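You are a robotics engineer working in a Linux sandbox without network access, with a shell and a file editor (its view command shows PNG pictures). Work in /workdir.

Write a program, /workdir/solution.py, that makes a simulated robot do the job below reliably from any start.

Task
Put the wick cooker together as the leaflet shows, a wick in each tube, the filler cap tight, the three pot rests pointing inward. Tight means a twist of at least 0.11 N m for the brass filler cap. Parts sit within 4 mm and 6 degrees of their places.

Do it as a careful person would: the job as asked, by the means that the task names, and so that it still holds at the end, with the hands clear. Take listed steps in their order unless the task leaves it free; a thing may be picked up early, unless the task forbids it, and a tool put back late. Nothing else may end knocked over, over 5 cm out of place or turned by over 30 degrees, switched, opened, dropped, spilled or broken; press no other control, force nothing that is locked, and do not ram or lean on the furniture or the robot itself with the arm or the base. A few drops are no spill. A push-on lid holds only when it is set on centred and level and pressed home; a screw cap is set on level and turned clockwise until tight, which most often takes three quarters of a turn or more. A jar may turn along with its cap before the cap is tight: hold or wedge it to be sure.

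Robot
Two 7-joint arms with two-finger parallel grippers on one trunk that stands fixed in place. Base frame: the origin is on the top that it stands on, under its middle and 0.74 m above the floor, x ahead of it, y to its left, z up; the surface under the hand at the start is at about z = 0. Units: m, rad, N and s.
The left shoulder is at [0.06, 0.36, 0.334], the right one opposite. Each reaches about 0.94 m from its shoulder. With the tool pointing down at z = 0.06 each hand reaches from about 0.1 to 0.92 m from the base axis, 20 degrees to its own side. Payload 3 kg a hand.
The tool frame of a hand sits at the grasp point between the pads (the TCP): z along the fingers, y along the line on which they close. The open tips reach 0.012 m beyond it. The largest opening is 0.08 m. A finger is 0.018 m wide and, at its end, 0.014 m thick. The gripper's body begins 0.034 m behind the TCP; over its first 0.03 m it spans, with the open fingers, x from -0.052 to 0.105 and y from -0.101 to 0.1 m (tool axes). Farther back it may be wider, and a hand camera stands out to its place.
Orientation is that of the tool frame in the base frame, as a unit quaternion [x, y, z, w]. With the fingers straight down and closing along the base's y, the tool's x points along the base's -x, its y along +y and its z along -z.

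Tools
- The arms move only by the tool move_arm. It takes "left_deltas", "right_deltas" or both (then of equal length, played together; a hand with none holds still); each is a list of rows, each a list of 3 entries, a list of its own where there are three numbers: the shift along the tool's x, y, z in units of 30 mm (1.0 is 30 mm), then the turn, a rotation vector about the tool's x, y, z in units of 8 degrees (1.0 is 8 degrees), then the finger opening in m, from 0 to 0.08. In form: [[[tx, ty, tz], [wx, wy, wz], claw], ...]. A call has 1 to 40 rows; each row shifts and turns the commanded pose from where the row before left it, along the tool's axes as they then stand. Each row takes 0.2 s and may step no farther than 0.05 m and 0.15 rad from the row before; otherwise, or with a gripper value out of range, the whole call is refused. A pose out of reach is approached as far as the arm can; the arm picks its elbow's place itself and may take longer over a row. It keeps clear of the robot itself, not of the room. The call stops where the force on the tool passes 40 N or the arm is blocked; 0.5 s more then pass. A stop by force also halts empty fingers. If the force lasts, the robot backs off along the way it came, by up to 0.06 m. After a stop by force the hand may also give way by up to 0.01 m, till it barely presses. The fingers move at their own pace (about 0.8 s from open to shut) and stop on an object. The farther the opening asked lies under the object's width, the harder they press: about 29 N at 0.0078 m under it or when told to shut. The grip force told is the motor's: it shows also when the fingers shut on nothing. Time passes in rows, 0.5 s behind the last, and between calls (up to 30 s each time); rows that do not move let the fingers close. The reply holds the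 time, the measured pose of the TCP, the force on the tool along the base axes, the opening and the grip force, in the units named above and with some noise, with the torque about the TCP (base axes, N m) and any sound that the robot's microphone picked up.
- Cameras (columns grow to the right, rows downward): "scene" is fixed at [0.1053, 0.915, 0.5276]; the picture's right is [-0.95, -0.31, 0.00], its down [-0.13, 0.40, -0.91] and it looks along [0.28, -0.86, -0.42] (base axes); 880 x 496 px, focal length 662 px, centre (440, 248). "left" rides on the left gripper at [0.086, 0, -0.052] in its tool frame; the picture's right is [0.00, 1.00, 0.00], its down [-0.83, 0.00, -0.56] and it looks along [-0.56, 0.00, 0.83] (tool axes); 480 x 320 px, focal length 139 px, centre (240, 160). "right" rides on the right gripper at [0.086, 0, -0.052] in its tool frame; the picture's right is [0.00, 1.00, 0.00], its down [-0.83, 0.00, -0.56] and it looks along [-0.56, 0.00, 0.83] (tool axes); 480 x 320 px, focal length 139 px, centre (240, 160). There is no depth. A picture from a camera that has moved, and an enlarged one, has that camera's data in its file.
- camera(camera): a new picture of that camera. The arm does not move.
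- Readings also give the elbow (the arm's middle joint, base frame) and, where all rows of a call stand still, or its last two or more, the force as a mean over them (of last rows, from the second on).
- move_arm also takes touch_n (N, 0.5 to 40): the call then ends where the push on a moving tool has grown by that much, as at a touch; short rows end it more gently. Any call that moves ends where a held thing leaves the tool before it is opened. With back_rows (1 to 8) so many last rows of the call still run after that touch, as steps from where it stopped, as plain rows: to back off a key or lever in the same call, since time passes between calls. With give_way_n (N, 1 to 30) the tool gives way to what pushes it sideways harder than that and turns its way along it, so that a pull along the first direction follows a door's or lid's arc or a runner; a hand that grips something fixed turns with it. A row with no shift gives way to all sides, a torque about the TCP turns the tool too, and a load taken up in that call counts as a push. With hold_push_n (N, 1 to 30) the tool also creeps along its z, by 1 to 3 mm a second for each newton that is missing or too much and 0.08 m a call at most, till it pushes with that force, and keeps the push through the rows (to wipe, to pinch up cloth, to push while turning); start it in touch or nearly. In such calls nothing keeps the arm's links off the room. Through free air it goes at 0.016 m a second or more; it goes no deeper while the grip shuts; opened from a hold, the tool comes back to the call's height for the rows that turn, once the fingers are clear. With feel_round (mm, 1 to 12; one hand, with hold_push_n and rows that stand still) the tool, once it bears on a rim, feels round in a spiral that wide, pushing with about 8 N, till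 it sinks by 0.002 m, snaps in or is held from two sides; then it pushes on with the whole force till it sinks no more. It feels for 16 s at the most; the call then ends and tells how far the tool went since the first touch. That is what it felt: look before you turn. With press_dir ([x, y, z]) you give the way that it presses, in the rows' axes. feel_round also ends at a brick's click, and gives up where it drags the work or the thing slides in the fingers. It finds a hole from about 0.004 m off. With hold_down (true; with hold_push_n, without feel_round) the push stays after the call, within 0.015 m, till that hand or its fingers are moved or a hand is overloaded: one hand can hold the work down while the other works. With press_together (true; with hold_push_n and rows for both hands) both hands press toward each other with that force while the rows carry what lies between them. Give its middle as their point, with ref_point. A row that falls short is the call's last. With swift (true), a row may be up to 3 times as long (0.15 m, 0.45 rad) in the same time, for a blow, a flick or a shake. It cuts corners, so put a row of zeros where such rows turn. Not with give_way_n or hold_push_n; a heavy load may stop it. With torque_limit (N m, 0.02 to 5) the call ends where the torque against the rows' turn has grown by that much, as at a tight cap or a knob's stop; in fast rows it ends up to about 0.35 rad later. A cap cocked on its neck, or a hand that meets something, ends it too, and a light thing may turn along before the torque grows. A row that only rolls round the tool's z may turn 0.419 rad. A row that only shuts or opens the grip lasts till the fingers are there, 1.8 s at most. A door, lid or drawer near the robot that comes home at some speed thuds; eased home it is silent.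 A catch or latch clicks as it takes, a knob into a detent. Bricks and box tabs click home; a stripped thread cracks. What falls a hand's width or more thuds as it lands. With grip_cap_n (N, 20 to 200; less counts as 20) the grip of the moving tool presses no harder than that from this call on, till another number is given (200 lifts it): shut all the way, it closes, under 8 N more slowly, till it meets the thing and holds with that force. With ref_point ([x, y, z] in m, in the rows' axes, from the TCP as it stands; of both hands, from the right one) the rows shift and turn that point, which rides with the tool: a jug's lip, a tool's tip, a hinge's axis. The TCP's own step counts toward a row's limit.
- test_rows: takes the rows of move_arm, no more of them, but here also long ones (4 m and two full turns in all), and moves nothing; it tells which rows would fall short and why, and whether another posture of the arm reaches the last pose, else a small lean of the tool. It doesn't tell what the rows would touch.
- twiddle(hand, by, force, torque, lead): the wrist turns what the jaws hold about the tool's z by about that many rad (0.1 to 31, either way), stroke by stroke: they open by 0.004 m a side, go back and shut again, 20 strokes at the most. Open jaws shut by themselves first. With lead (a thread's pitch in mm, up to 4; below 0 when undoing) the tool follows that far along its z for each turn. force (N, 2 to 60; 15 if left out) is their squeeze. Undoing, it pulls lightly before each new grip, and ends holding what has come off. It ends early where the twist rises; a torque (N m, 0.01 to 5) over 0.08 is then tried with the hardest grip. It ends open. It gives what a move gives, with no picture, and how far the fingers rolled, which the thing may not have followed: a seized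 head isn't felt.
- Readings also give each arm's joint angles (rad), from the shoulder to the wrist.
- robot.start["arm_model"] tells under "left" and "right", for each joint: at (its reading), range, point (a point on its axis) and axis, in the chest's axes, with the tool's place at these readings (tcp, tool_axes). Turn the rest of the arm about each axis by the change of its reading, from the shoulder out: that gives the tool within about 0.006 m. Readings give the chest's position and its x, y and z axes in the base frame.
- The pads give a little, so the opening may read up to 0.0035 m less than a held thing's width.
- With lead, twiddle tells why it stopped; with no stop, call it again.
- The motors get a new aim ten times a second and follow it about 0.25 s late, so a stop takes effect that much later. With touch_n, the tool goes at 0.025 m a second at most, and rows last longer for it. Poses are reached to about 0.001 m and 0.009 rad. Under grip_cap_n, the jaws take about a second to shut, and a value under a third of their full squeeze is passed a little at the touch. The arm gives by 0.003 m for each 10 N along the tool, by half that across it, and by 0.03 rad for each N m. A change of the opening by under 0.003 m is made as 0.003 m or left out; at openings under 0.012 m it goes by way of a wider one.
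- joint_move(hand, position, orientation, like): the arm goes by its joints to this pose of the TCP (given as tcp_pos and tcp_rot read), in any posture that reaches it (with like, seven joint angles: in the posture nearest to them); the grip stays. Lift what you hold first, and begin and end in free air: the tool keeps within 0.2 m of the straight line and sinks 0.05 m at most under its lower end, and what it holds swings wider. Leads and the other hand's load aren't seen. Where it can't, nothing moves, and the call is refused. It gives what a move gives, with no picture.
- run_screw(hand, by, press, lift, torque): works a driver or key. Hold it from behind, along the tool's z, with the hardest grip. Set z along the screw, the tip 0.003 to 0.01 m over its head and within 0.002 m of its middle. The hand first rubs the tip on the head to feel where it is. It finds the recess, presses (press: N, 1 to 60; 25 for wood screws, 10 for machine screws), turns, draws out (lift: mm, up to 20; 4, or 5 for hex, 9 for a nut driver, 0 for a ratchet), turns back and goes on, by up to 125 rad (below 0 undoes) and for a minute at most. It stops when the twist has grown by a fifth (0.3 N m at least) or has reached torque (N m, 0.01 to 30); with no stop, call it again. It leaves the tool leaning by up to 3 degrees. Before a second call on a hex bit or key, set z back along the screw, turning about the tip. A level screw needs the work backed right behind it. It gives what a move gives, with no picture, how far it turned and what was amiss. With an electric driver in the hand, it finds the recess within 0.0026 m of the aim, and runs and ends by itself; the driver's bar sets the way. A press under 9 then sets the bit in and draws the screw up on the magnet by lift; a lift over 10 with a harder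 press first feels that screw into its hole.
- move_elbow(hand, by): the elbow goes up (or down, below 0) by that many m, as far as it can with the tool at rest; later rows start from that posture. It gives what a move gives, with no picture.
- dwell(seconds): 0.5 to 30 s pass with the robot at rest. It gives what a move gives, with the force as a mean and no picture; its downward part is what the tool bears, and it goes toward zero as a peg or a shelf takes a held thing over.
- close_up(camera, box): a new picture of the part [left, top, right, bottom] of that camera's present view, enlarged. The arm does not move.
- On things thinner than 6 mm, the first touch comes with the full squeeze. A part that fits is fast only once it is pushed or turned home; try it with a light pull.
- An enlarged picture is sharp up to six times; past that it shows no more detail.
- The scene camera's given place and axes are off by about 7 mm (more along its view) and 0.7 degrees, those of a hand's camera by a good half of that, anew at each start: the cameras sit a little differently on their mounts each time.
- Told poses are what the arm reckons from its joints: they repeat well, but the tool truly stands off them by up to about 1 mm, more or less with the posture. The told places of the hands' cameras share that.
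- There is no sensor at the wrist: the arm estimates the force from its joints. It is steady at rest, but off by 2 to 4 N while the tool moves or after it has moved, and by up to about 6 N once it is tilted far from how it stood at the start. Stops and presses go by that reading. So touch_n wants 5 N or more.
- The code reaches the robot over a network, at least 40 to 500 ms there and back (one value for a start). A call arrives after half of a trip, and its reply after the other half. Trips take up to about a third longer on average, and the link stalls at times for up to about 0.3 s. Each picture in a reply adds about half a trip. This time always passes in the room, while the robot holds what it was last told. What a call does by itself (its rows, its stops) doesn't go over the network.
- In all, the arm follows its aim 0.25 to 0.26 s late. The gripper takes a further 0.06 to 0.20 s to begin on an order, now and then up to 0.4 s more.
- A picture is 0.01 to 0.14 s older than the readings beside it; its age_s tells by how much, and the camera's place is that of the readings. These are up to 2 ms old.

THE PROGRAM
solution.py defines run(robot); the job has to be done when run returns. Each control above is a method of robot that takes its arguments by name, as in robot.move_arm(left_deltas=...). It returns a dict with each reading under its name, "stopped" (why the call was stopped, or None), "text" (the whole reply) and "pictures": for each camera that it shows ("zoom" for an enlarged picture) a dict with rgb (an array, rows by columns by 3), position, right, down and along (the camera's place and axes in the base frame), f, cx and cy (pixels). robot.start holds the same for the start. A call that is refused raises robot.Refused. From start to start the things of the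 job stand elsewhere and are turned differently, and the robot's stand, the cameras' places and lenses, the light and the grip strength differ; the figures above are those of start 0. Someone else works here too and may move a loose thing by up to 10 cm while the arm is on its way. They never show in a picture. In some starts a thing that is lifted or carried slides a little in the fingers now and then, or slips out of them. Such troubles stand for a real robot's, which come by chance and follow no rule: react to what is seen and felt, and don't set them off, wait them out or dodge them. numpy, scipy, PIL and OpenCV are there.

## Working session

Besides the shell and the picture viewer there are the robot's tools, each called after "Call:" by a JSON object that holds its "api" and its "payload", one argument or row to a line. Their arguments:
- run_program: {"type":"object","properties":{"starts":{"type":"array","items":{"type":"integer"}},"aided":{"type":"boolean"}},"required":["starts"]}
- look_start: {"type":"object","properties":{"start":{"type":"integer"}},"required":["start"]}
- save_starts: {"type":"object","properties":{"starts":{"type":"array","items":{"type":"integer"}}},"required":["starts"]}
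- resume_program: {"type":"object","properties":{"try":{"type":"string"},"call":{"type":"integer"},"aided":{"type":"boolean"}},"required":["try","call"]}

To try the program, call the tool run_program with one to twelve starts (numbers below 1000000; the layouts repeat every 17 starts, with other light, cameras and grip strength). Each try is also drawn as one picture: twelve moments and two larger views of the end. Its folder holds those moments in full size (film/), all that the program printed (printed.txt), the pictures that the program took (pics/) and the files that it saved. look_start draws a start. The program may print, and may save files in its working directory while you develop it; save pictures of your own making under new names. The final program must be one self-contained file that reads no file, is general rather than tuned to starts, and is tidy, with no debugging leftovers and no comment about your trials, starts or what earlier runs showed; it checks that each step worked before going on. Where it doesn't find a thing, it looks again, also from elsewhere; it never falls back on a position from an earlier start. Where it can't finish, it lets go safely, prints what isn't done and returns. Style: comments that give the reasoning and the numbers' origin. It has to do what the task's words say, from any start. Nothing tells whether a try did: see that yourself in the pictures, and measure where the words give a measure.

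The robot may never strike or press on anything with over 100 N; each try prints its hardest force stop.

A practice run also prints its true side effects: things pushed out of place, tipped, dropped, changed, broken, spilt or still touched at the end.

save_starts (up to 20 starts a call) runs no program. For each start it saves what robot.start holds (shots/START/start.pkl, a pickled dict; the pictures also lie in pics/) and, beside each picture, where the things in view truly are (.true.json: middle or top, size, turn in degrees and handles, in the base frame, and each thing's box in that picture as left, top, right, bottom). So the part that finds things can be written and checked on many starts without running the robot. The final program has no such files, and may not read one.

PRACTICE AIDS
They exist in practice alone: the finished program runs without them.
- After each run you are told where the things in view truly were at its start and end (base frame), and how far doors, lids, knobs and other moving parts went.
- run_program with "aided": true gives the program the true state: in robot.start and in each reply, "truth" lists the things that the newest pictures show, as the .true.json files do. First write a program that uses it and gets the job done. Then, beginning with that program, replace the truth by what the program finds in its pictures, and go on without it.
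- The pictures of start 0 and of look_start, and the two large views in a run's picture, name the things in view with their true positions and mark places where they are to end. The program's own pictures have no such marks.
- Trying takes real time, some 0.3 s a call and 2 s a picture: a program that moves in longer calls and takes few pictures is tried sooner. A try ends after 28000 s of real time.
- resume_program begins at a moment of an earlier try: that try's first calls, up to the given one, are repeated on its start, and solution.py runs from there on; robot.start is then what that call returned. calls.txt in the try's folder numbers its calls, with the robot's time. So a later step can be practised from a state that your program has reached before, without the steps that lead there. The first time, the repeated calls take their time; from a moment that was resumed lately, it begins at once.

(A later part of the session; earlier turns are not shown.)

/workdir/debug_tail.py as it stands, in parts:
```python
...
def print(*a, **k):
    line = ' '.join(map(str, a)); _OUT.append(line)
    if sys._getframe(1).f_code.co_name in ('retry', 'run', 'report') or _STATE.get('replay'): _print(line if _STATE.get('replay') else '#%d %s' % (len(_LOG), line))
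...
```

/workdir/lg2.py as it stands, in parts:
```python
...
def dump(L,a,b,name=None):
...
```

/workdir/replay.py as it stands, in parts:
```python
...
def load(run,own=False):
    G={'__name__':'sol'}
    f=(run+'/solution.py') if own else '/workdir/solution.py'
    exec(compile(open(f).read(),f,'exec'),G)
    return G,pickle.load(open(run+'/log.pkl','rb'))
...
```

```bash
cd /workdir && cat src/g_job.py
```

```text
# ----------------------------------------------------------------------------------------------
# The job
# ----------------------------------------------------------------------------------------------
Handling = namedtuple('Handling', 'depth wall width opening release entry drop')
# depth: how far the fingertips reach down over the part. wall: the radius at which a part too wide
# for the jaws is pinched by its wall. width: what the jaws then read. opening, release: the jaws before
# and after. entry: the height over its seat at which the part first meets something. drop: the height
# at which it is let go; the shield's is what keeps the inner finger above the wide sleeve's rim.
HANDLING = {
    'cap': Handling(.011, 0, .0259, .042, .04, .009, 0),
    'wick': Handling(.02, 0, .0089, .024, .018, .043, .001),
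    'narrow': Handling(.021, 0, .0573, .076, .066, .066, .001),
    'wide': Handling(.016, .0484, .003, .02, .008, .085, .001),
    'shield': Handling(.0105, .0652, .003, .02, .008, .095, .014),
    'spreader': Handling(.012, 0, .0138, .03, .026, .008, .001),
    'rest': Handling(.02, 0, .0052, .025, .016, .03, .001),
}
NAMES = {'cap': 'filler cap', 'wick': 'wick', 'narrow': 'narrow sleeve', 'wide': 'wide sleeve',
         'shield': 'wind shield', 'spreader': 'flame spreader', 'rest': 'pot rest'}
CAP_LOOSE, CAP_TIGHT = .061, .058  # the height of the cap's foot over the tank's
# The leaflet's order, with each part's seat in the tank's frame.
STEPS = ([('cap', Pose(NECK + CAP_LOOSE * UP))]
         + [('wick', Pose(tube + PLATE_TOP * UP)) for tube in TUBES]
         + [('narrow', Pose(PLATE_TOP * UP)), ('wide', Pose(PLATE_TOP * UP)), ('shield', Pose(TANK_TOP * UP)),
            ('spreader', Pose((PLATE_TOP + .0845 - .008) * UP))]
         + [('rest', socket.shifted(TANK_TOP * UP)) for socket in SOCKETS])
TOUCH = 6.  # N: just above what the force estimate errs by while the arm moves
SEEN = .5   # the least share of an outline that counts as seeing the thing


def spins(kind):
    """The turns about its axis that make no difference to a part."""
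    return [Pose(R=turn(UP * angle)) for angle in np.radians(np.arange(0, 360, 360 if kind == 'rest' else 15))]


def grips(kind):
    """Ways to hold a part, as the tool's lean and its pose in the part's frame."""
    how = HANDLING[kind]
    for lean in np.radians([0, 12, -12, 24, -24, 36, -36, 48, -48]):
        # The middle of the pads, such that a fingertip's lowest corner is at the wanted depth.
        pads = (SHAPES[kind].height - how.depth + .007 * np.cos(lean) + .009 * abs(np.sin(lean))) * UP
        for yaw in (0, np.pi) if how.wall or kind == 'rest' else (0,):
            R = tool_rotation(yaw, lean)
            yield lean, Pose(pads + [0, how.wall, 0] - .005 * R[:, 2], R)


def around(pose, radius, low, high):
    """Points that frame a picture of something round."""
    return pose(np.r_[circle(radius, 12) + low * UP, circle(radius, 12) + high * UP])


def framing(part, margin=.012):
    return around(part.pose, part.shape.radius + margin, -margin / 2, part.shape.height + margin / 2)


class Job:
    def __init__(self, robot):
        self.robot = robot
        self.arms = [Arm(robot, side) for side in ('right', 'left')]
        self.bench = Bench(self.arms)

    # Getting to know the place ----------------------------------------------------------------
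    def get_ready(self):
        for arm in self.arms:
            arm.go(arm.aim.shifted(max(.34 - arm.aim.p[2], 0) * UP))
        self.find_board()
        for arm in self.arms:
            retry(3, self.calibrate, arm)
        retry(3, self.find_tank)
        for y in (-.24, .25):
            self.scan(self.bench.board([-.03, y, 0]))
        self.bench.ground = 0.

    def find_board(self):
        bench, views = self.bench, []
        for x, lean in ((.42, -.4), (.5, -.6), (.36, -.1)):
            for arm in self.arms:
                bench.travel(arm, Pose([x, .75 * arm.pivots[0][1], .34], tool_rotation(0, lean)))
                views.append(arm.picture())
                arm.cast = colour_cast(views[-1])
            chart = Chart(views, [.35, 0], [.4, .8], .004)
            board, tank = next(guesses('board', chart, 1), None), next(guesses('tank', chart, 1), None)
            if board and tank:
                bench.board, bench.tank = Fit(board, views, [.01, .01, 0, 0, 0, .03]).search(.01).pose(), tank
                return
        raise Trouble('the board with the tank was not found')

    def calibrate(self, arm):
        """A camera sits up to a centimetre off its told place; the tank's tubes serve to measure that."""
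        tank = self.bench.tank
        views = self.bench.look(arm, framing(tank, .03), .22)
        mouths = sight_tubes(views[0], tank.pose.p) if views else []
        if len(mouths) < 6:
            self.guess_tank(arm)
            raise Trouble('the tubes could not be made out')
        tank.pose = Pose(np.r_[mouths.mean(0)[:2], BOARD_TOP])
        views = self.bench.look(arm, around(tank.pose, .06, TUBE_TOP, TUBE_TOP), .15, 5)
        arm.mount, tank.pose = solve_mount(views, tank.pose.p)

    def guess_tank(self, arm):
        tank = self.bench.tank
        views = self.bench.look(arm, framing(tank, .11), .3, 2)
        guess = next(guesses('tank', Chart(views, tank.pose.p, .25), 1), None) if views else None
        if not guess:
            raise Trouble('the tank was not found')
        self.bench.move_tank(Pose(guess.pose.p, tank.pose.R))

    def find_tank(self):
        """Find the tank and the way it is turned afresh, with a free hand."""
        bench = self.bench
        arm = min(self.arms, key=lambda arm: (bool(arm.load), np.linalg.norm(arm.tool.p - bench.tank.pose.p)))
        views = bench.look(arm, framing(bench.tank), .22, 3)
        guess = next(guesses('tank', Chart(views, bench.tank.pose.p, .14), 1), None) if views else None
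        fit = guess and turn_tank(guess, views, [part for part in bench.parts if part.seat])
        if not fit or fit.support < SEEN:
            self.guess_tank(arm)
            raise Trouble('the tank could not be made out')
        bench.move_tank(fit.pose())

    def missing(self, kind):
        return sum(step == kind for step, _ in STEPS) - sum(part.kind == kind for part in self.bench.parts)

    def scan(self, middle, radius=.22):
        """Look over a patch of the bench for whatever is still missing."""
        bench = self.bench
        patch = around(Pose(middle), radius, 0, .06)
        arm = max(self.arms, key=lambda arm: len(bench.viewpoints(arm, middle, .33)[0]))
        views = bench.look(arm, patch, .33, 3)
        if len(views) < 2:
            return
        chart = Chart(views, middle, radius + .08)
        for kind in HANDLING:
            for guess in guesses(kind, chart, 12 * (self.missing(kind) > 0)):
                taken = any(np.linalg.norm((guess.pose.p - thing.pose.p)[:2]) < (.1 if thing is bench.tank else .02)
                            for thing in bench.things())
                if self.missing(kind) > 0 and not taken:
                    fit = locate(guess, views, bench.things())
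                    if fit.support > SEEN:
                        self.add(Part(kind, fit.pose()))

    def add(self, part):
        self.bench.parts.append(part)
        if part.kind in ('wick', 'rest'):  # their holders stay behind
            holder = around(Pose(part.pose.p), .011, .015, .028)
            self.bench.holders = np.r_[self.bench.holders, holder]

    def fetchable(self, kind, last_seen):
        """The loose parts of a kind; if there is none, search outwards from where one was last seen."""
        patches = [self.bench.board([x, y, 0]) for x in (0, -.2) for y in (-.42, -.2, 0, .2, .42)]
        patches.sort(key=lambda patch: np.linalg.norm(patch - last_seen))
        for patch, radius in [(last_seen * [1, 1, 0], .15)] + [(patch, .18) for patch in patches] + [(None, 0)]:
            loose = [part for part in self.bench.parts if part.kind == kind and not part.seat]
            if loose:
                return loose
            if radius:
                self.scan(patch, radius)
        raise Trouble('no %s was found' % NAMES[kind])

    # Planning ---------------------------------------------------------------------------------
    def easiest(self, arm, part, poses, opening, rise, sight):
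        """Of these tool poses at a part, the one with the most room and the best view, and its cost."""
        bench = self.bench
        joints, room = arm.postures(poses + [pose.shifted(rise) for pose in poses])
        joints, room = joints[:len(poses)], room.reshape(2, -1).min(0)
        cost = np.full(len(poses), np.inf)
        usable = np.flatnonzero(room > .05)
        if len(usable):
            fingers, body = bench.gaps(arm, joints[usable], opening, part).T
            # Cloths lie beyond the board's ends, so the hand had better stay low over the board only.
            hull = np.array([bench.board.inverse()(poses[i](corners(np.r_[BODY, FINGER + [0, opening / 2, 0] * 2]))) for i in usable])
            overhang = np.max(ramp(np.abs(hull[..., 1]), BOARD_HALF[1], .46) * ramp(hull[..., 2], .13, 0), 1)
            hidden = bench.hidden(sight, [poses[i](arm.eye.p) for i in usable], part)
            cost[usable] = np.where((fingers > -.001) & (body > .002), .1 / room[usable] + 2 * np.exp(-fingers / .002)
                                    + 3 * np.exp(-body / .008) + 2 * overhang + 2 * hidden, np.inf)
        return poses[np.argmin(cost)], cost.min()

    def at_part(self, arm, part, grip):
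        how = HANDLING[part.kind]
        poses = [part.pose @ spin @ grip for spin in spins(part.kind)]
        return self.easiest(arm, part, poses, how.opening, .05 * UP, part.skin()[::len(part.shape.skin) // 20 + 1])

    def at_seat(self, arm, kind, seat, grip):
        how = HANDLING[kind]
        placed = Part(kind, self.bench.tank.pose @ seat.shifted(how.drop * UP))
        poses = [placed.pose @ spin @ grip for spin in spins(kind)]
        return self.easiest(arm, placed, poses, how.release, (how.entry + .015) * UP, around(placed.pose, .004, *[how.entry + .002] * 2))

    def plan(self, part, seat, arms):
        """The arm and the grip that suit both the part's place and its seat, and the tool's pose at the part."""
        best, least = None, np.inf
        for lean, grip in grips(part.kind):
            for arm in arms:
                cost = 2.5 * abs(lean)
                if cost < least:
                    pose, at_part = self.at_part(arm, part, grip)
                    cost += at_part + 1.5 * np.linalg.norm((pose.p - arm.pivots[0])[:2])
                if cost < least:
                    cost += self.at_seat(arm, part.kind, seat, grip)[1]
                if cost < least:
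                    best, least = (arm, pose), cost
        if not best:
            raise Trouble('the %s cannot be reached' % NAMES[part.kind])
        return best

    # Handling ---------------------------------------------------------------------------------
    def confirm(self, part, views):
        """Measure a loose part again. If the newest view does not bear it out, it has been moved."""
        things = self.bench.things()
        fit = locate(part, views, things, .003)
        part.pose = fit.pose()
        newest = Fit(part, views[-1:], [.001] * 3 + [.02] * 3, others=things).descend(np.zeros(6), .0015)
        if min(fit.support, newest.support) < SEEN:
            self.bench.parts.remove(part)
            raise Trouble('the %s is not where it was' % NAMES[part.kind])

    def pick(self, part, seat):
        bench, how = self.bench, HANDLING[part.kind]
        arm, grasp = self.plan(part, seat, self.arms)
        views = bench.look(arm, framing(part), .13 + part.shape.radius, 1, part, [grasp(arm.eye.p)])
        if views:
            self.confirm(part, views)
            arm, grasp = self.plan(part, seat, [arm])
        grip = part.pose.inverse() @ grasp
        above = (how.depth + .015) * part.pose.R[:, 2]
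        arm.set_jaw(how.opening)
        bench.travel(arm, grasp.shifted(above))
        views.append(arm.picture(framing(part)))
        before = part.pose
        self.confirm(part, views)
        if part.kind != 'rest':  # keep the grip's side, whatever turn about its axis the fit gave the part
            part.pose = Pose(part.pose.p, turn(swing(part.pose.R[:, 2])) @ turn(-swing(before.R[:, 2])) @ before.R)
        grasp = part.pose @ grip
        arm.go(grasp.shifted(above))
        stop = arm.go(grasp, .005, touch_n=TOUCH)
        try:
            if stop:
                self.bench.parts.remove(part)
                raise Trouble('the fingers met something on the way to the %s' % NAMES[part.kind])
            self.confirm(part, views + [arm.picture(framing(part))])
            if abs(arm.set_jaw(0) - how.width) > .0016:
                raise Trouble('the jaws read %.4f m on the %s' % (arm.width, NAMES[part.kind]))
        except Trouble:
            arm.set_jaw(how.opening)
            arm.go(arm.aim.shifted(above), .01)
            raise
        arm.load, arm.hold = part, self.centred(part.kind, arm.tool.inverse() @ part.pose, grip.inverse())
        arm.go(arm.aim.shifted(.04 * part.pose.R[:, 2]), .008)
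        self.check_load(arm)
        return arm

    @staticmethod
    def centred(kind, hold, planned):
        """Closing pads move a part to the middle between them and set it square to their faces."""
        anchor = planned.inverse().p
        spin = rotvec_of(hold.R @ planned.R.T)[1]
        R = turn([0, spin, 0]) @ planned.R
        return Pose(hold(anchor) * [1, 0, 1] - R @ anchor, R)

    def check_load(self, arm):
        part = arm.load
        if abs(arm.width - HANDLING[part.kind].width) > .002:
            arm.load = None
            self.bench.parts.remove(part)
            raise Trouble('the %s slipped out of the fingers' % NAMES[part.kind])

    def measure_over_seat(self, arm, seat):
        """See how the part now sits in the fingers and where the tank is, both with the same camera."""
        bench, part, how = self.bench, arm.load, HANDLING[arm.load.kind]
        part.pose = arm.tool @ arm.hold
        view = arm.picture(framing(part, .008))
        fit = Fit(part, [view], [.002, .0005, .003, .015, .06, .02], arm.tool, bench.things()).search(.003)
        if fit.support < SEEN:
            raise Trouble('the %s cannot be made out in the fingers' % NAMES[part.kind])
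        arm.hold = arm.tool.inverse() @ fit.pose()
        near = around(bench.tank.pose @ Pose(seat.p * [1, 1, 0]), .07 if part.shape.radius < .02 else .11, TANK_TOP, TUBE_TOP)
        fit = Fit(bench.tank, [arm.picture(near)], [.002, .002, .0002, 0, 0, .01], others=bench.things()).search(.002)
        if fit.support < SEEN:
            retry(3, self.find_tank)
            raise Trouble('the tank is not where it was')
        bench.move_tank(fit.pose())

    def place(self, arm, seat):
        bench, part, how = self.bench, arm.load, HANDLING[arm.load.kind]
        bench.take_turn(arm)
        pose, cost = self.at_seat(arm, part.kind, seat, arm.hold.inverse())
        if not np.isfinite(cost):
            raise Trouble('the seat of the %s cannot be reached' % NAMES[part.kind])
        seat = Pose(seat.p, (bench.tank.pose.inverse() @ pose @ arm.hold).R)

        def over_seat(height):
            return bench.tank.pose @ seat.shifted(height * UP) @ arm.hold.inverse()

        hover = how.entry + .012
        bench.travel(arm, over_seat(hover))
        for _ in range(3):
            self.measure_over_seat(arm, seat)
            mend = arm.aim.inverse() @ over_seat(hover)
            arm.go(over_seat(hover), .005)
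            if np.linalg.norm(mend.p) < .003 and np.linalg.norm(rotvec_of(mend.R)) < .03:
                break
        arm.go(over_seat(how.drop), .005, touch_n=TOUCH)
        self.check_load(arm)
        short = arm.tool.p[2] - over_seat(how.drop).p[2]
        if short > .003:
            arm.go(over_seat(hover), .008)
            raise Trouble('the %s stopped %.0f mm short of its seat' % (NAMES[part.kind], 1000 * short))
        arm.set_jaw(how.release)
        arm.load, part.seat, part.pose = None, seat, bench.tank.pose @ seat
        arm.go(arm.aim.shifted((how.depth + .025) * UP), .008)
        return part

    def check_seated(self, part, views):
        """The task allows 4 mm and 6 degrees; a little of that is kept for the error of the measurement."""
        fit = Fit(part, views, [.0015, .0015, .003, .03, .03, .03], others=self.bench.things()).search(.003)
        off = part.pose.inverse() @ fit.pose()
        middle = part.shape.height / 2 * UP
        if fit.support < SEEN or np.linalg.norm(off(middle) - middle) > .0035 or off.R[2, 2] < np.cos(np.radians(5.5)):
            raise Trouble('the %s does not sit in its place' % NAMES[part.kind])

    def tighten(self, cap):
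        bench, how = self.bench, HANDLING['cap']
        # The palm sweeps over the tubes as it turns, so the cap is taken near its top.
        grip = Pose((cap.shape.height + .004) * UP, tool_rotation(0))
        options = [(arm,) + self.at_seat(arm, 'cap', cap.seat, grip) for arm in self.arms]
        arm, pose, _ = min(options, key=lambda option: option[2])
        bench.take_turn(arm)
        arm.set_jaw(how.opening)
        bench.travel(arm, pose.shifted(.03 * UP))
        grip = cap.pose.inverse() @ pose
        self.see_tank(arm)
        arm.go(cap.pose @ grip.shifted(.03 * UP))
        arm.go(cap.pose @ grip, .005, touch_n=TOUCH)
        reply = arm.read(self.robot.twiddle(hand=arm.side, by=14, force=15, torque=.2, lead=2))
        print('twiddle', reply['stopped'], reply['text'][-200:])
        arm.aim, arm.jaw = arm.tool, how.opening
        arm.set_jaw(how.opening)
        arm.go(arm.aim.shifted(.04 * UP), .008)
        cap.seat = Pose(NECK + CAP_TIGHT * UP)
        retry(3, self.find_tank)

    def see_tank(self, arm):
        bench = self.bench
        fit = Fit(bench.tank, [arm.picture(framing(bench.tank))], [.002, .002, .0002, 0, 0, .01], others=bench.things()).search(.003)
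        if fit.support < SEEN:
            raise Trouble('the tank is not where it was')
        bench.move_tank(fit.pose())

    def mount(self, kind, seat, progress):
        """Bring one part of this kind to this seat, from wherever the last attempt left off."""
        bench = self.bench
        arm = next((arm for arm in self.arms if arm.load), None)
        if not arm:
            target = bench.tank.pose(seat.p)
            part = min(self.fetchable(kind, progress['last seen']), key=lambda part: np.linalg.norm(part.pose.p - target))
            progress['last seen'] = part.pose.p
            arm = self.pick(part, seat)
        part = self.place(arm, seat)
        self.check_seated(part, [arm.picture(framing(part))])
        if kind == 'cap':
            self.tighten(part)


def retry(times, action, *arguments):
    for attempt in range(times):
        try:
            return action(*arguments)
        except Trouble as trouble:
            if attempt == times - 1:
                raise
            print('Trying again: %s.' % trouble)


def run(robot):
    job = Job(robot)
    try:
        job.get_ready()
        for kind, seat in STEPS:
            retry(4, job.mount, kind, seat, {'last seen': job.bench.board.p})
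        print('The cooker is put together.')
    except Trouble as trouble:
        print('Not done: %s.' % trouble)
    for arm in job.arms:
        job.bench.park(arm)
```

```bash
cd /workdir && cat debug_tail.py fake.py dryall.sh lg2.py replay.py; ls; ls runs
```

```text
# ---- development only -------------------------------------------------------------------------
import pickle, time, traceback, sys
np.set_printoptions(suppress=True, linewidth=200, precision=4)
_OUT, _print = [], print
def print(*a, **k):
    line = ' '.join(map(str, a)); _OUT.append(line)
    if sys._getframe(1).f_code.co_name in ('retry', 'run', 'report') or _STATE.get('replay'): _print(line if _STATE.get('replay') else '#%d %s' % (len(_LOG), line))
_LOG, _STATE = [], {'truth': None, 't': 0, 'n': 0, 'pic': 0}
_NAME = {'cap': 'filler cap', 'spreader': 'spreader', 'wick': 'cotton wick', 'rest': 'pot rest', 'narrow': 'narrow', 'wide': 'wide', 'shield': 'shield', 'tank': 'tank', 'board': 'board'}
def _pack(r):
    r = dict(r)
    r['pictures'] = {k: dict(p, rgb=cv2.imencode('.png', p['rgb'])[1]) for k, p in (r.get('pictures') or {}).items()}
    return r
class _Recorder:
    def __init__(s, robot):
        s.robot, s.start, s.Refused = robot, robot.start, robot.Refused
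        _LOG.append(('start', {}, _pack(robot.start)))
    def __getattr__(s, name):
        def call(**kw):
            try: r = getattr(s.robot, name)(**kw)
            except s.Refused as e:
                _LOG.append((name, kw, str(e))); print('   REFUSED', name, str(e)[:200]); raise
            _LOG.append((name, kw, _pack(r))); _STATE['t'] = r.get('time_s', _STATE['t']); _STATE['n'] += 1
            if r.get('pictures'): _STATE['truth'] = r.get('truth'); _STATE['pic'] = len(_LOG) - 1
            if r.get('stopped'): print('   STOP', len(_LOG) - 1, name, r['stopped'])
            if 'sound' in r or 'heard' in r['text'] or 'thud' in r['text']: print('   SOUND', len(_LOG) - 1, r.get('sound'), r['text'][-150:].replace('\n', ' '))
            return r
        return call
def _mm(v): return '[' + ' '.join('%.1f' % (1000 * x) for x in v) + ']'
def _versus(kind, pose):
    ts = [t for t in _STATE['truth'] or [] if _NAME[kind] in t['name']]
    if not ts: return ''
    mid = pose([.017, 0, .064] if kind == 'rest' else [0, 0, SHAPES[kind].height / 2])
    t = min(ts, key=lambda t: np.linalg.norm(t['centre'] - mid))
    return 'err %s true tilt %s' % (_mm(mid - t['centre']), t['tilt'])
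def _wrap(owner, name, after=None, before=None):
    f = getattr(owner, name)
    def g(*a, **k):
        if before: before(*a, **k)
        r = f(*a, **k)
        if after: after(r, *a, **k)
        return r
    setattr(owner, name, g)
def _fit(r, self, *a, **k):
    who = sys._getframe(2).f_code.co_name
    if who in ('search',): return
    P = self.pose()
    print('    fit #%d %s %s n%d sup %.2f d %s %s tilt %.1f %s' % (_STATE['pic'], who, self.part.kind, len(self.views), self.support, _mm(self.change[:3]), np.degrees(self.change[3:]).round(1), np.degrees(np.arccos(min(P.R[2, 2], 1))), _versus(self.part.kind, P)))
_wrap(Fit, 'search', _fit); _wrap(Fit, 'descend', _fit)
_wrap(Job, 'mount', before=lambda s, k, *a: print('== %s  call %d t %.0f cpu %.0f' % (k, len(_LOG), _STATE['t'], time.process_time())))
_wrap(Job, 'add', before=lambda s, p: print('  found', p.kind, p.pose.p))
_wrap(Job, 'scan', before=lambda s, m, *a: print('  scan', m))
_wrap(Job, 'plan', lambda r, s, p, *a: print('  plan', r[0].side, r[1].p, 'lean %.0f yaw %.0f' % (np.degrees(np.arcsin(-r[1].R[2, 0])), np.degrees(np.arctan2(-r[1].R[0, 1], r[1].R[1, 1])))))
_wrap(Job, 'pick', lambda r, s, p, *a: print('  picked call %d w %.4f' % (len(_LOG), r.width)))
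_wrap(Job, 'calibrate', lambda r, s, a: print('  mount', a.side, _mm(a.mount[:3]), np.degrees(a.mount[3:]).round(2)))
_run = run
def run(robot):
    _STATE['replay'] = robot.__class__.__name__ == 'Replayer'
    try: _run(_Recorder(robot))
    except Exception: print(traceback.format_exc())
    print('calls %d t %.0f cpu %.0f' % (len(_LOG), _STATE['t'], time.process_time()))
    if not _STATE['replay']:
        pickle.dump(_LOG, open('log.pkl', 'wb')); open('debug.txt', 'w').write('\n'.join(_OUT) + '\n')
"""kinematic dry run of the planner with truth in place of pictures"""
import sys,json,glob,pickle,time,numpy as np,data
NAME={'cap':'filler cap','spreader':'spreader','wick':'cotton wick','rest':'pot rest','narrow':'narrow','wide':'wide','shield':'shield','tank':'tank'}
def world(s):
    T={}
    for f in glob.glob(f'/workdir/shots/{s}/pics/*.true.json'):
        d=json.load(open(f))
        for t in (d if isinstance(d,list) else d.get('things',d)): T[(t['name'],tuple(t.get('centre',[])))]=t
    T=list(T.values())
    if s in data.STARTS: T+=[t for t in data.load(s)[1] if not any(t['name']==u['name'] for u in T)]
    return T
def dry(s,verbose=False,tweak=None):
    G={'__name__':'sol'}; src='\n'.join(open(f).read() for f in sorted(glob.glob('/workdir/src/*.py'))); exec(compile(src,'src','exec'),G)
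    Pose,turn,UP,Part,Rot=G['Pose'],G['turn'],G['UP'],G['Part'],G['Rotation']
    T=world(s); start=pickle.load(open(f'/workdir/shots/{s}/start.pkl','rb'))
    lf=[t for t in T if t['name']=='leaflet'][0]; Rb=turn(UP*np.radians(lf['yaw']+90))
    ws=[t for t in T if 'cotton wick' in t['name']]; Rb=turn(UP*np.radians(ws[0]['yaw']+90)); board=Pose(np.mean([t['centre'] for t in ws],0)*[1,1,0]-Rb@[-.085,-.218,0],Rb)
    parts=[]
    for k,n in NAME.items():
        for t in T:
            if n in t['name']:
                h=G['SHAPES'][k].height; c=np.array(t['centre'])
                R=turn(UP*np.radians(t['yaw']+{'rest':180,'tank':-90}.get(k,0)))
                if t['tilt']>2:
                    l=board.inverse()(c); d=np.abs(l[:2])-[.15,.36]; i=d.argmax(); out=board.R[:,i]*np.sign(l[i])
                    R=turn(np.cross(UP,out)*np.radians(t['tilt']))
                parts.append(Part(k,Pose(c-R@([.017,0,.064] if k=='rest' else [0,0,h/2]),R)))
    if tweak: tweak(G,board,parts)
    tank=[p for p in parts if p.kind=='tank'][0]; parts.remove(tank)
    class Robot:
        class Refused(Exception): pass
        def __init__(r): r.start=start; r.state=dict(start); r.n=0; r.pics=0; r.width={}
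        def put(r,side,P,j=None):
            a=[a for a in r.job.arms if a.side==side][0]
            if j is None:
                j,room=a.postures([P]); j=j[0]
                if room[0]<-.05: print('   ROW OUT OF REACH',side,P.p,room)
            r.state[side+'_tcp_pos']=P.p; r.state[side+'_tcp_rot']=Rot.from_matrix(P.R).as_quat(); r.state[side+'_joint angles']=j
            r.n+=1; return dict(r.state,stopped=None,text='')
        def pose(r,side): return Pose(r.state[side+'_tcp_pos'],Rot.from_quat(r.state[side+'_tcp_rot']).as_matrix())
        def move_arm(r,**k):
            side='left' if 'left_deltas' in k else 'right'; P=r.pose(side)
            for t,w,c in k[side+'_deltas']: P=P@Pose(np.array(t)*.03,turn(np.array(w)*np.radians(8)))
            r.state[side+'_grip_width']=c if c>0 else G['HANDLING'][r.kind].width
            return r.put(side,P)
        def joint_move(r,hand,position,orientation,like): return r.put(hand,Pose(position,Rot.from_quat(orientation).as_matrix()),np.array(like))
        def twiddle(r,hand,**k): return dict(r.put(hand,r.pose(hand)),stopped='the twist at the wrist rose to the torque asked for')
        def dwell(r,**k): return dict(r.state,stopped=None,text='')
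    robot=Robot()
    class V:
        def __init__(v,arm): v.arm,v.tool=arm,arm.tool; robot.pics+=1
    G['Arm'].picture=lambda a,points=None: V(a)
    def ok(f,*a): f.support=1.; return f
    G['Fit'].search=G['Fit'].descend=ok
    G['colour_cast']=lambda v: np.zeros(3); G['Chart']=lambda views,middle,half,*a: (middle,half)
    def guesses(k,ch,n):
        if k=='board': yield Part(k,board)
        elif k=='tank': yield Part(k,tank.pose)
        elif n: yield from [Part(k,p.pose) for p in parts if p.kind==k and np.all(np.abs(p.pose.p-ch[0])[:2]<ch[1])]
    G['guesses']=guesses; G['sight_tubes']=lambda v,m: tank.pose(G['TUBES']); G['solve_mount']=lambda v,m:(np.zeros(6),tank.pose) if len(v)>=4 else 1/0
    G['turn_tank']=lambda t,v,o=(): ok(G['Fit'](tank,v,np.zeros(6)))
    G['locate']=lambda p,v,*a,**k: ok(G['Fit'](p,v,np.zeros(6)))
    Job=G['Job']; init=Job.__init__
    def i2(j,r): robot.job=j; init(j,r)
    Job.__init__=i2; pick=Job.pick; out=[]
    def p2(j,part,*a):
        robot.kind=part.kind; arm=pick(j,part,*a); R=arm.hold.inverse().R
        out.append('%s:%s%.0f'%(part.kind[:2],arm.side[0],abs(np.degrees(np.arcsin(R[2,0]))))); return arm
    Job.pick=p2
    if hasattr(Job,'cap_holds'): Job.cap_holds=lambda *a: True
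    t0=time.time(); G['run'](robot); print(s,' '.join(out),'calls',robot.n,'pics',robot.pics,'%.0fs'%(time.time()-t0),flush=True)
if __name__=='__main__':
    for s in map(int,sys.argv[1:]): dry(s)
export OMP_NUM_THREADS=1 OPENBLAS_NUM_THREADS=1; (python fake.py 0 1 2 3 4 5 6 7 8 > v/o1.txt 2>&1 & python fake.py 9 10 11 12 13 14 15 16 > v/o2.txt 2>&1; wait); cat v/o1.txt v/o2.txt | grep -v "^twiddle\|^The cooker" | uniq
import pickle,sys,numpy as np,cv2
from scipy.spatial.transform import Rotation as Ro
from geo import tile,show
np.set_printoptions(suppress=True,linewidth=220,precision=4)
def dump(L,a,b,name=None):
    for i in range(a,min(b+1,len(L))):
        n,k,r=L[i]
        if isinstance(r,str): print(i,n,'REFUSED',r); continue
        if r.get('pictures'):
            print(i,n,[(t['name'][-10:],t['centre'],t['tilt'],t['yaw']) for t in r.get('truth') or [] if name and any(x in t['name'] for x in name.split(','))]); continue
        side=k.get('hand') or ('left' if 'left_deltas' in k else 'right')
        R=Ro.from_quat(r[side+'_tcp_rot']).as_matrix()
        print(i,n[:5],side[0],len(k.get(side+'_deltas',[])),{a:b for a,b in k.items() if a not in('left_deltas','right_deltas','like','orientation','hand','position')},np.array(r[side+'_tcp_pos']),'z',R[:,2].round(3),'F',r[side+'_contact_force'],'w',r[side+'_grip_width'],(r['stopped'] or '')[:60])
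def pics(L,idx,cols=3,scale=1.,out='v/m.png'):
    ims=[]
    for i in idx:
        for p in L[i][2]['pictures'].values():
            im=cv2.imdecode(p['rgb'],1)[::-1,::-1]; im=cv2.resize(im,(int(480*scale),int(320*scale)),interpolation=cv2.INTER_AREA).copy()
            cv2.putText(im,str(i),(3,14),0,.5,(255,255,0),1); ims.append(im)
    while len(ims)%cols: ims.append(ims[0]*0)
    cv2.imwrite(out,np.vstack([np.hstack(ims[j:j+cols]) for j in range(0,len(ims),cols)])[...,::-1])
if __name__=='__main__':
    import glob
    run=sys.argv[1] if '/' in sys.argv[1] else glob.glob('runs/'+sys.argv[1].replace(':','_start'))[0]
    L=pickle.load(open(run+'/log.pkl','rb')); a,b=int(sys.argv[2]),int(sys.argv[3])
    dump(L,a,b,sys.argv[4] if len(sys.argv)>4 else None)
    idx=[i for i in range(a,min(b+1,len(L))) if not isinstance(L[i][2],str) and L[i][2].get('pictures')]
    if idx: pics(L,idx[-12:],3,.85)
"""python replay.py runs/NNN_startS [own]  - replays a recorded run offline; stops where the calls differ"""
import sys,pickle,cv2,numpy as np
from geo import tile,show
class Diverged(BaseException): pass
def unpack(r):
    r=dict(r); r['pictures']={k:dict(p,rgb=cv2.imdecode(p['rgb'],1)) for k,p in r['pictures'].items()}; return r
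class Replayer:
    replay=1
    class Refused(Exception): pass
    def __init__(s,log,stop=None): s.log=log; s.i=0; s.start=unpack(log[0][2]); s.stop=stop
    def __getattr__(s,name):
        def call(**kw):
            s.i+=1
            if s.stop and s.i>s.stop: raise Diverged('stop')
            if s.i>=len(s.log): raise Diverged('end of log; next call %s'%name)
            n,k,r=s.log[s.i]
            if n!=name or (name=='joint_move' and np.linalg.norm(np.subtract(k['position'],kw['position']))>.004): raise Diverged('call %d: %s vs recorded %s'%(s.i,name,n))
            if isinstance(r,str): raise s.Refused(r)
            return unpack(r)
        return call
def load(run,own=False):
    G={'__name__':'sol'}
    f=(run+'/solution.py') if own else '/workdir/solution.py'
    exec(compile(open(f).read(),f,'exec'),G)
    return G,pickle.load(open(run+'/log.pkl','rb'))
def play(G,log,stop=None):
    try: G['run'](Replayer(log,stop))
    except Diverged as e: print('DIVERGED',e)
if __name__=='__main__':
    play(*load(sys.argv[1].rstrip('/'),len(sys.argv)>2))
ba1.py
build.py
corr0L.npy
corr0R.npy
data.py
debug_tail.py
dev.py
dryall.sh
fake.py
geo.py
lg.py
lg2.py
m1.py
m2.py
m3.py
m4.py
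mont.py
old_arm.py
ov.py
pics
replay.py
runs
shots
solution.py
src
start0
t1.py
t10.py
t11.py
t12.py
t13.py
t14.py
t2.py
t3.py
t4.py
t5.py
t6.py
t7.py
t8.py
t9.py
truth_all.txt
v
x10.py
x12.py
x14.py
x15.py
x20.py
x21.py
x22.py
x23.py
xhead.py
xlib.py
002_start0
003_start0
004_start0
005_start0
006_start0
007_start0
008_start0
009_start0
010_start0
011_start0
012_start15
012_start4
013_start1
013_start10
013_start11
013_start12
013_start14
013_start2
013_start3
013_start5
013_start6
013_start7
013_start8
013_start9
014_start12
015_start12
016_start0
017_start0
018_start0
019_start0
020_start0
020_start1
020_start2
020_start4
021_start0
022_start1
023_start1
024_start1
025_start1
026_start1
```

```bash
cd /workdir && cat x23.py; cat runs/026_start1/printed.txt | cut -c1-260 | head -40; python - <<'E'
import pickle,numpy as np
L=pickle.load(open('runs/020_start4/log.pkl','rb'))
for i,(n,k,r) in enumerate(L):
    if not isinstance(r,str) and 'left the tool' in str(r.get('stopped')):
        import lg2; lg2.dump(L,i-6,i+2,'wick'); print(r['text'][-400:]); print(k); print([ (x[2]['time_s']) for x in L[i-6:i+1] if 'time_s' in x[2]])
E
```

```text
import numpy as np
from scipy.spatial.transform import Rotation as Ro
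def run(robot):
    side='left'; r=robot.start
    mv=lambda rows,**k: robot.move_arm(**{side+'_deltas':rows},**k)
    def show(tag,r):
        print(tag,r['time_s'],r[side+'_tcp_pos'],r[side+'_grip_width'],np.round(r[side+'_joint angles'],2)[[0,2,6]],[l[:40] for l in r['text'].split('\n') if not l.startswith(('left','right','chest','time'))])
    def look(): print('    ',[(t['centre'],t['yaw']) for t in robot.camera(camera=side)['truth'] if 'cap' in t['name'] or 'tank' in t['name']])
    u=np.radians(8)
    def roll(a,w):
        n=int(abs(a)/.3)+2
        return mv([[[0,0,0],[0,0,a/n/u],w]]*n)
    r=roll(-3.,.034); R0=Ro.from_quat(r[side+'_tcp_rot'])
    for k in range(8):
        r=robot.twiddle(hand=side,by=2.,force=15,torque=.2,lead=2); show('tw',r); stop=r['stopped']
        if stop: break
        r=roll(-(R0.inv()*Ro.from_quat(r[side+'_tcp_rot'])).as_rotvec()[2],.034)
    look(); mv([[[0,0,0],[0,0,0],0]])
    for k in range(3):
        r=mv([[[0,0,0],[0,0,.02/u],0]]*3); print(r[side+'_ft_torque'],'heard' in r['text']); look()
    mv([[[0,0,0],[0,0,0],.034]])
tw 227.5 [0.4186, -0.0135, 0.0886] 0.041 [ 0.68  0.12 -1.68] ['hardest press of base, trunk or arm so f', 'stops so far: 3', 'fingers rolled: 2.007', 'strokes: 2']
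tw 238.2 [0.419, -0.0132, 0.0881] 0.041 [ 0.46  0.32 -1.54] ['hardest press of base, trunk or arm so f', 'stops so far: 3', 'fingers rolled: 2.007', 'strokes: 2']
tw 248.8 [0.4186, -0.0138, 0.0877] 0.0413 [ 0.31  0.46 -1.47] ['hardest press of base, trunk or arm so f', 'stops so far: 3', 'fingers rolled: 2.007', 'strokes: 2']
tw 259.4 [0.4188, -0.0133, 0.0867] 0.0413 [ 0.24  0.53 -1.43] ['hardest press of base, trunk or arm so f', 'stops so far: 3', 'fingers rolled: 2.007', 'strokes: 2']
tw 269.7 [0.4191, -0.0131, 0.0863] 0.0413 [ 0.2   0.56 -1.4 ] ['hardest press of base, trunk or arm so f', 'stops so far: 3', 'fingers rolled: 2.007', 'strokes: 2']
tw 280.4 [0.419, -0.0132, 0.0853] 0.0413 [ 0.19  0.57 -1.39] ['hardest press of base, trunk or arm so f', 'stops so far: 3', 'fingers rolled: 2.007', 'strokes: 2']
tw 296.2 [0.419, -0.014, 0.0854] 0.0413 [ 0.44  0.34 -0.24] ['hardest press of base, trunk or arm so f', 'stops so far: 3', 'fingers rolled: 0.367', 'strokes: 2', 'stopped: the twist at the wrist rose to ']
     [([0.333, -0.002, 0.062], 83.0), ([0.419, -0.013, 0.074], 11.0)]
[0.28, 0.09, 0.09] False
     [([0.333, -0.002, 0.062], 83.0), ([0.419, -0.013, 0.074], 8.0)]
[0.23, 0.27, 0.23] False
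     [([0.333, -0.002, 0.062], 83.0), ([0.419, -0.013, 0.074], 8.0)]
[0.06, 0.1, 0.16] False
     [([0.333, -0.002, 0.062], 83.0), ([0.419, -0.013, 0.074], 8.0)]
193 move_ l 1 {} [ 0.252  -0.2006  0.1007] z [-0.003 -0.    -1.   ] F [-0.4, 0.7, -0.6] w 0.0241 
194 move_ l 10 {'touch_n': 6.0} [ 0.2519 -0.2004  0.066 ] z [-0.003 -0.    -1.   ] F [-0.3, 0.4, -0.4] w 0.0241 
195 close_up [('otton wick', [0.362, -0.02, 0.106], 0, 165.0), ('otton wick', [0.252, -0.2, 0.041], 0, -90.0), ('otton wick', [0.252, -0.248, 0.041], 0, -90.0), ('otton wick', [0.329, 0.0, 0.106], 0, 0.0), ('otton wick', [0.394, -0.001, 0.106], 0, -61.0), ('otton wick', [0.302, -0.248, 0.041], 0, -90.0)]
196 move_ l 1 {} [ 0.2519 -0.2003  0.0661] z [-0.003 -0.    -1.   ] F [-0.6, 0.1, -0.4] w 0.0086 
197 move_ l 8 {} [ 0.2517 -0.2004  0.1063] z [-0.003 -0.    -1.   ] F [-1.5, 0.9, -1.5] w 0.0086 
198 move_ l 8 {} [ 0.2514 -0.2     0.22  ] z [-0.003 -0.    -1.   ] F [-1.8, 1.8, -1.1] w 0.0086 
199 joint l 0 {} [ 0.3487 -0.0801  0.2248] z [-0.004 -0.011 -1.   ] F [-0.4, 0.7, -0.3] w 0.0 stopped (left hand): the held thing left the tool; the comma
200 joint l 0 {} [0.395  0.0374 0.2199] z [-0.002 -0.004 -1.   ] F [-1.9, 0.5, -0.7] w 0.0 
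201 move_ l 5 {} [0.3943 0.0372 0.1859] z [-0.002 -0.004 -1.   ] F [-1.2, 0.8, 0.9] w 0.0 
que: [-0.1, 0.16, -0.02]
right_grip_width: 0.041
right_gripper_force: 0.1
right_joint angles: [-0.113, -0.435, 0.0, 1.82, -0.002, 1.752, -0.115]
right_elbow: [0.002, -0.3529, 0.6551]
chest position: [0.0002, -0.0001, 0.334]
chest axes: [[1.0, 0.0001, 0.0], [-0.0001, 1.0, 0.0], [0.0, 0.0, 1.0]]
heard: thud
stopped (left hand): the held thing left the tool; the commanded pose is now the measured one
{'hand': 'left', 'position': [0.3946211416405881, 0.03697890038718614, 0.22000000000000003], 'like': [0.7679459880793147, -0.07874321967222876, 7.094328171746594e-06, 2.4822707505941106, -0.0004854270216471982, 0.7381392488070616, -1.3284253653876679], 'orientation': [0.8666581503516837, 0.49890241164547244, 0.0001599995791658038, -9.210572533056224e-05]}
[375.7, 378.3, 380.4, 382.6, 384.9, 386.8]
```

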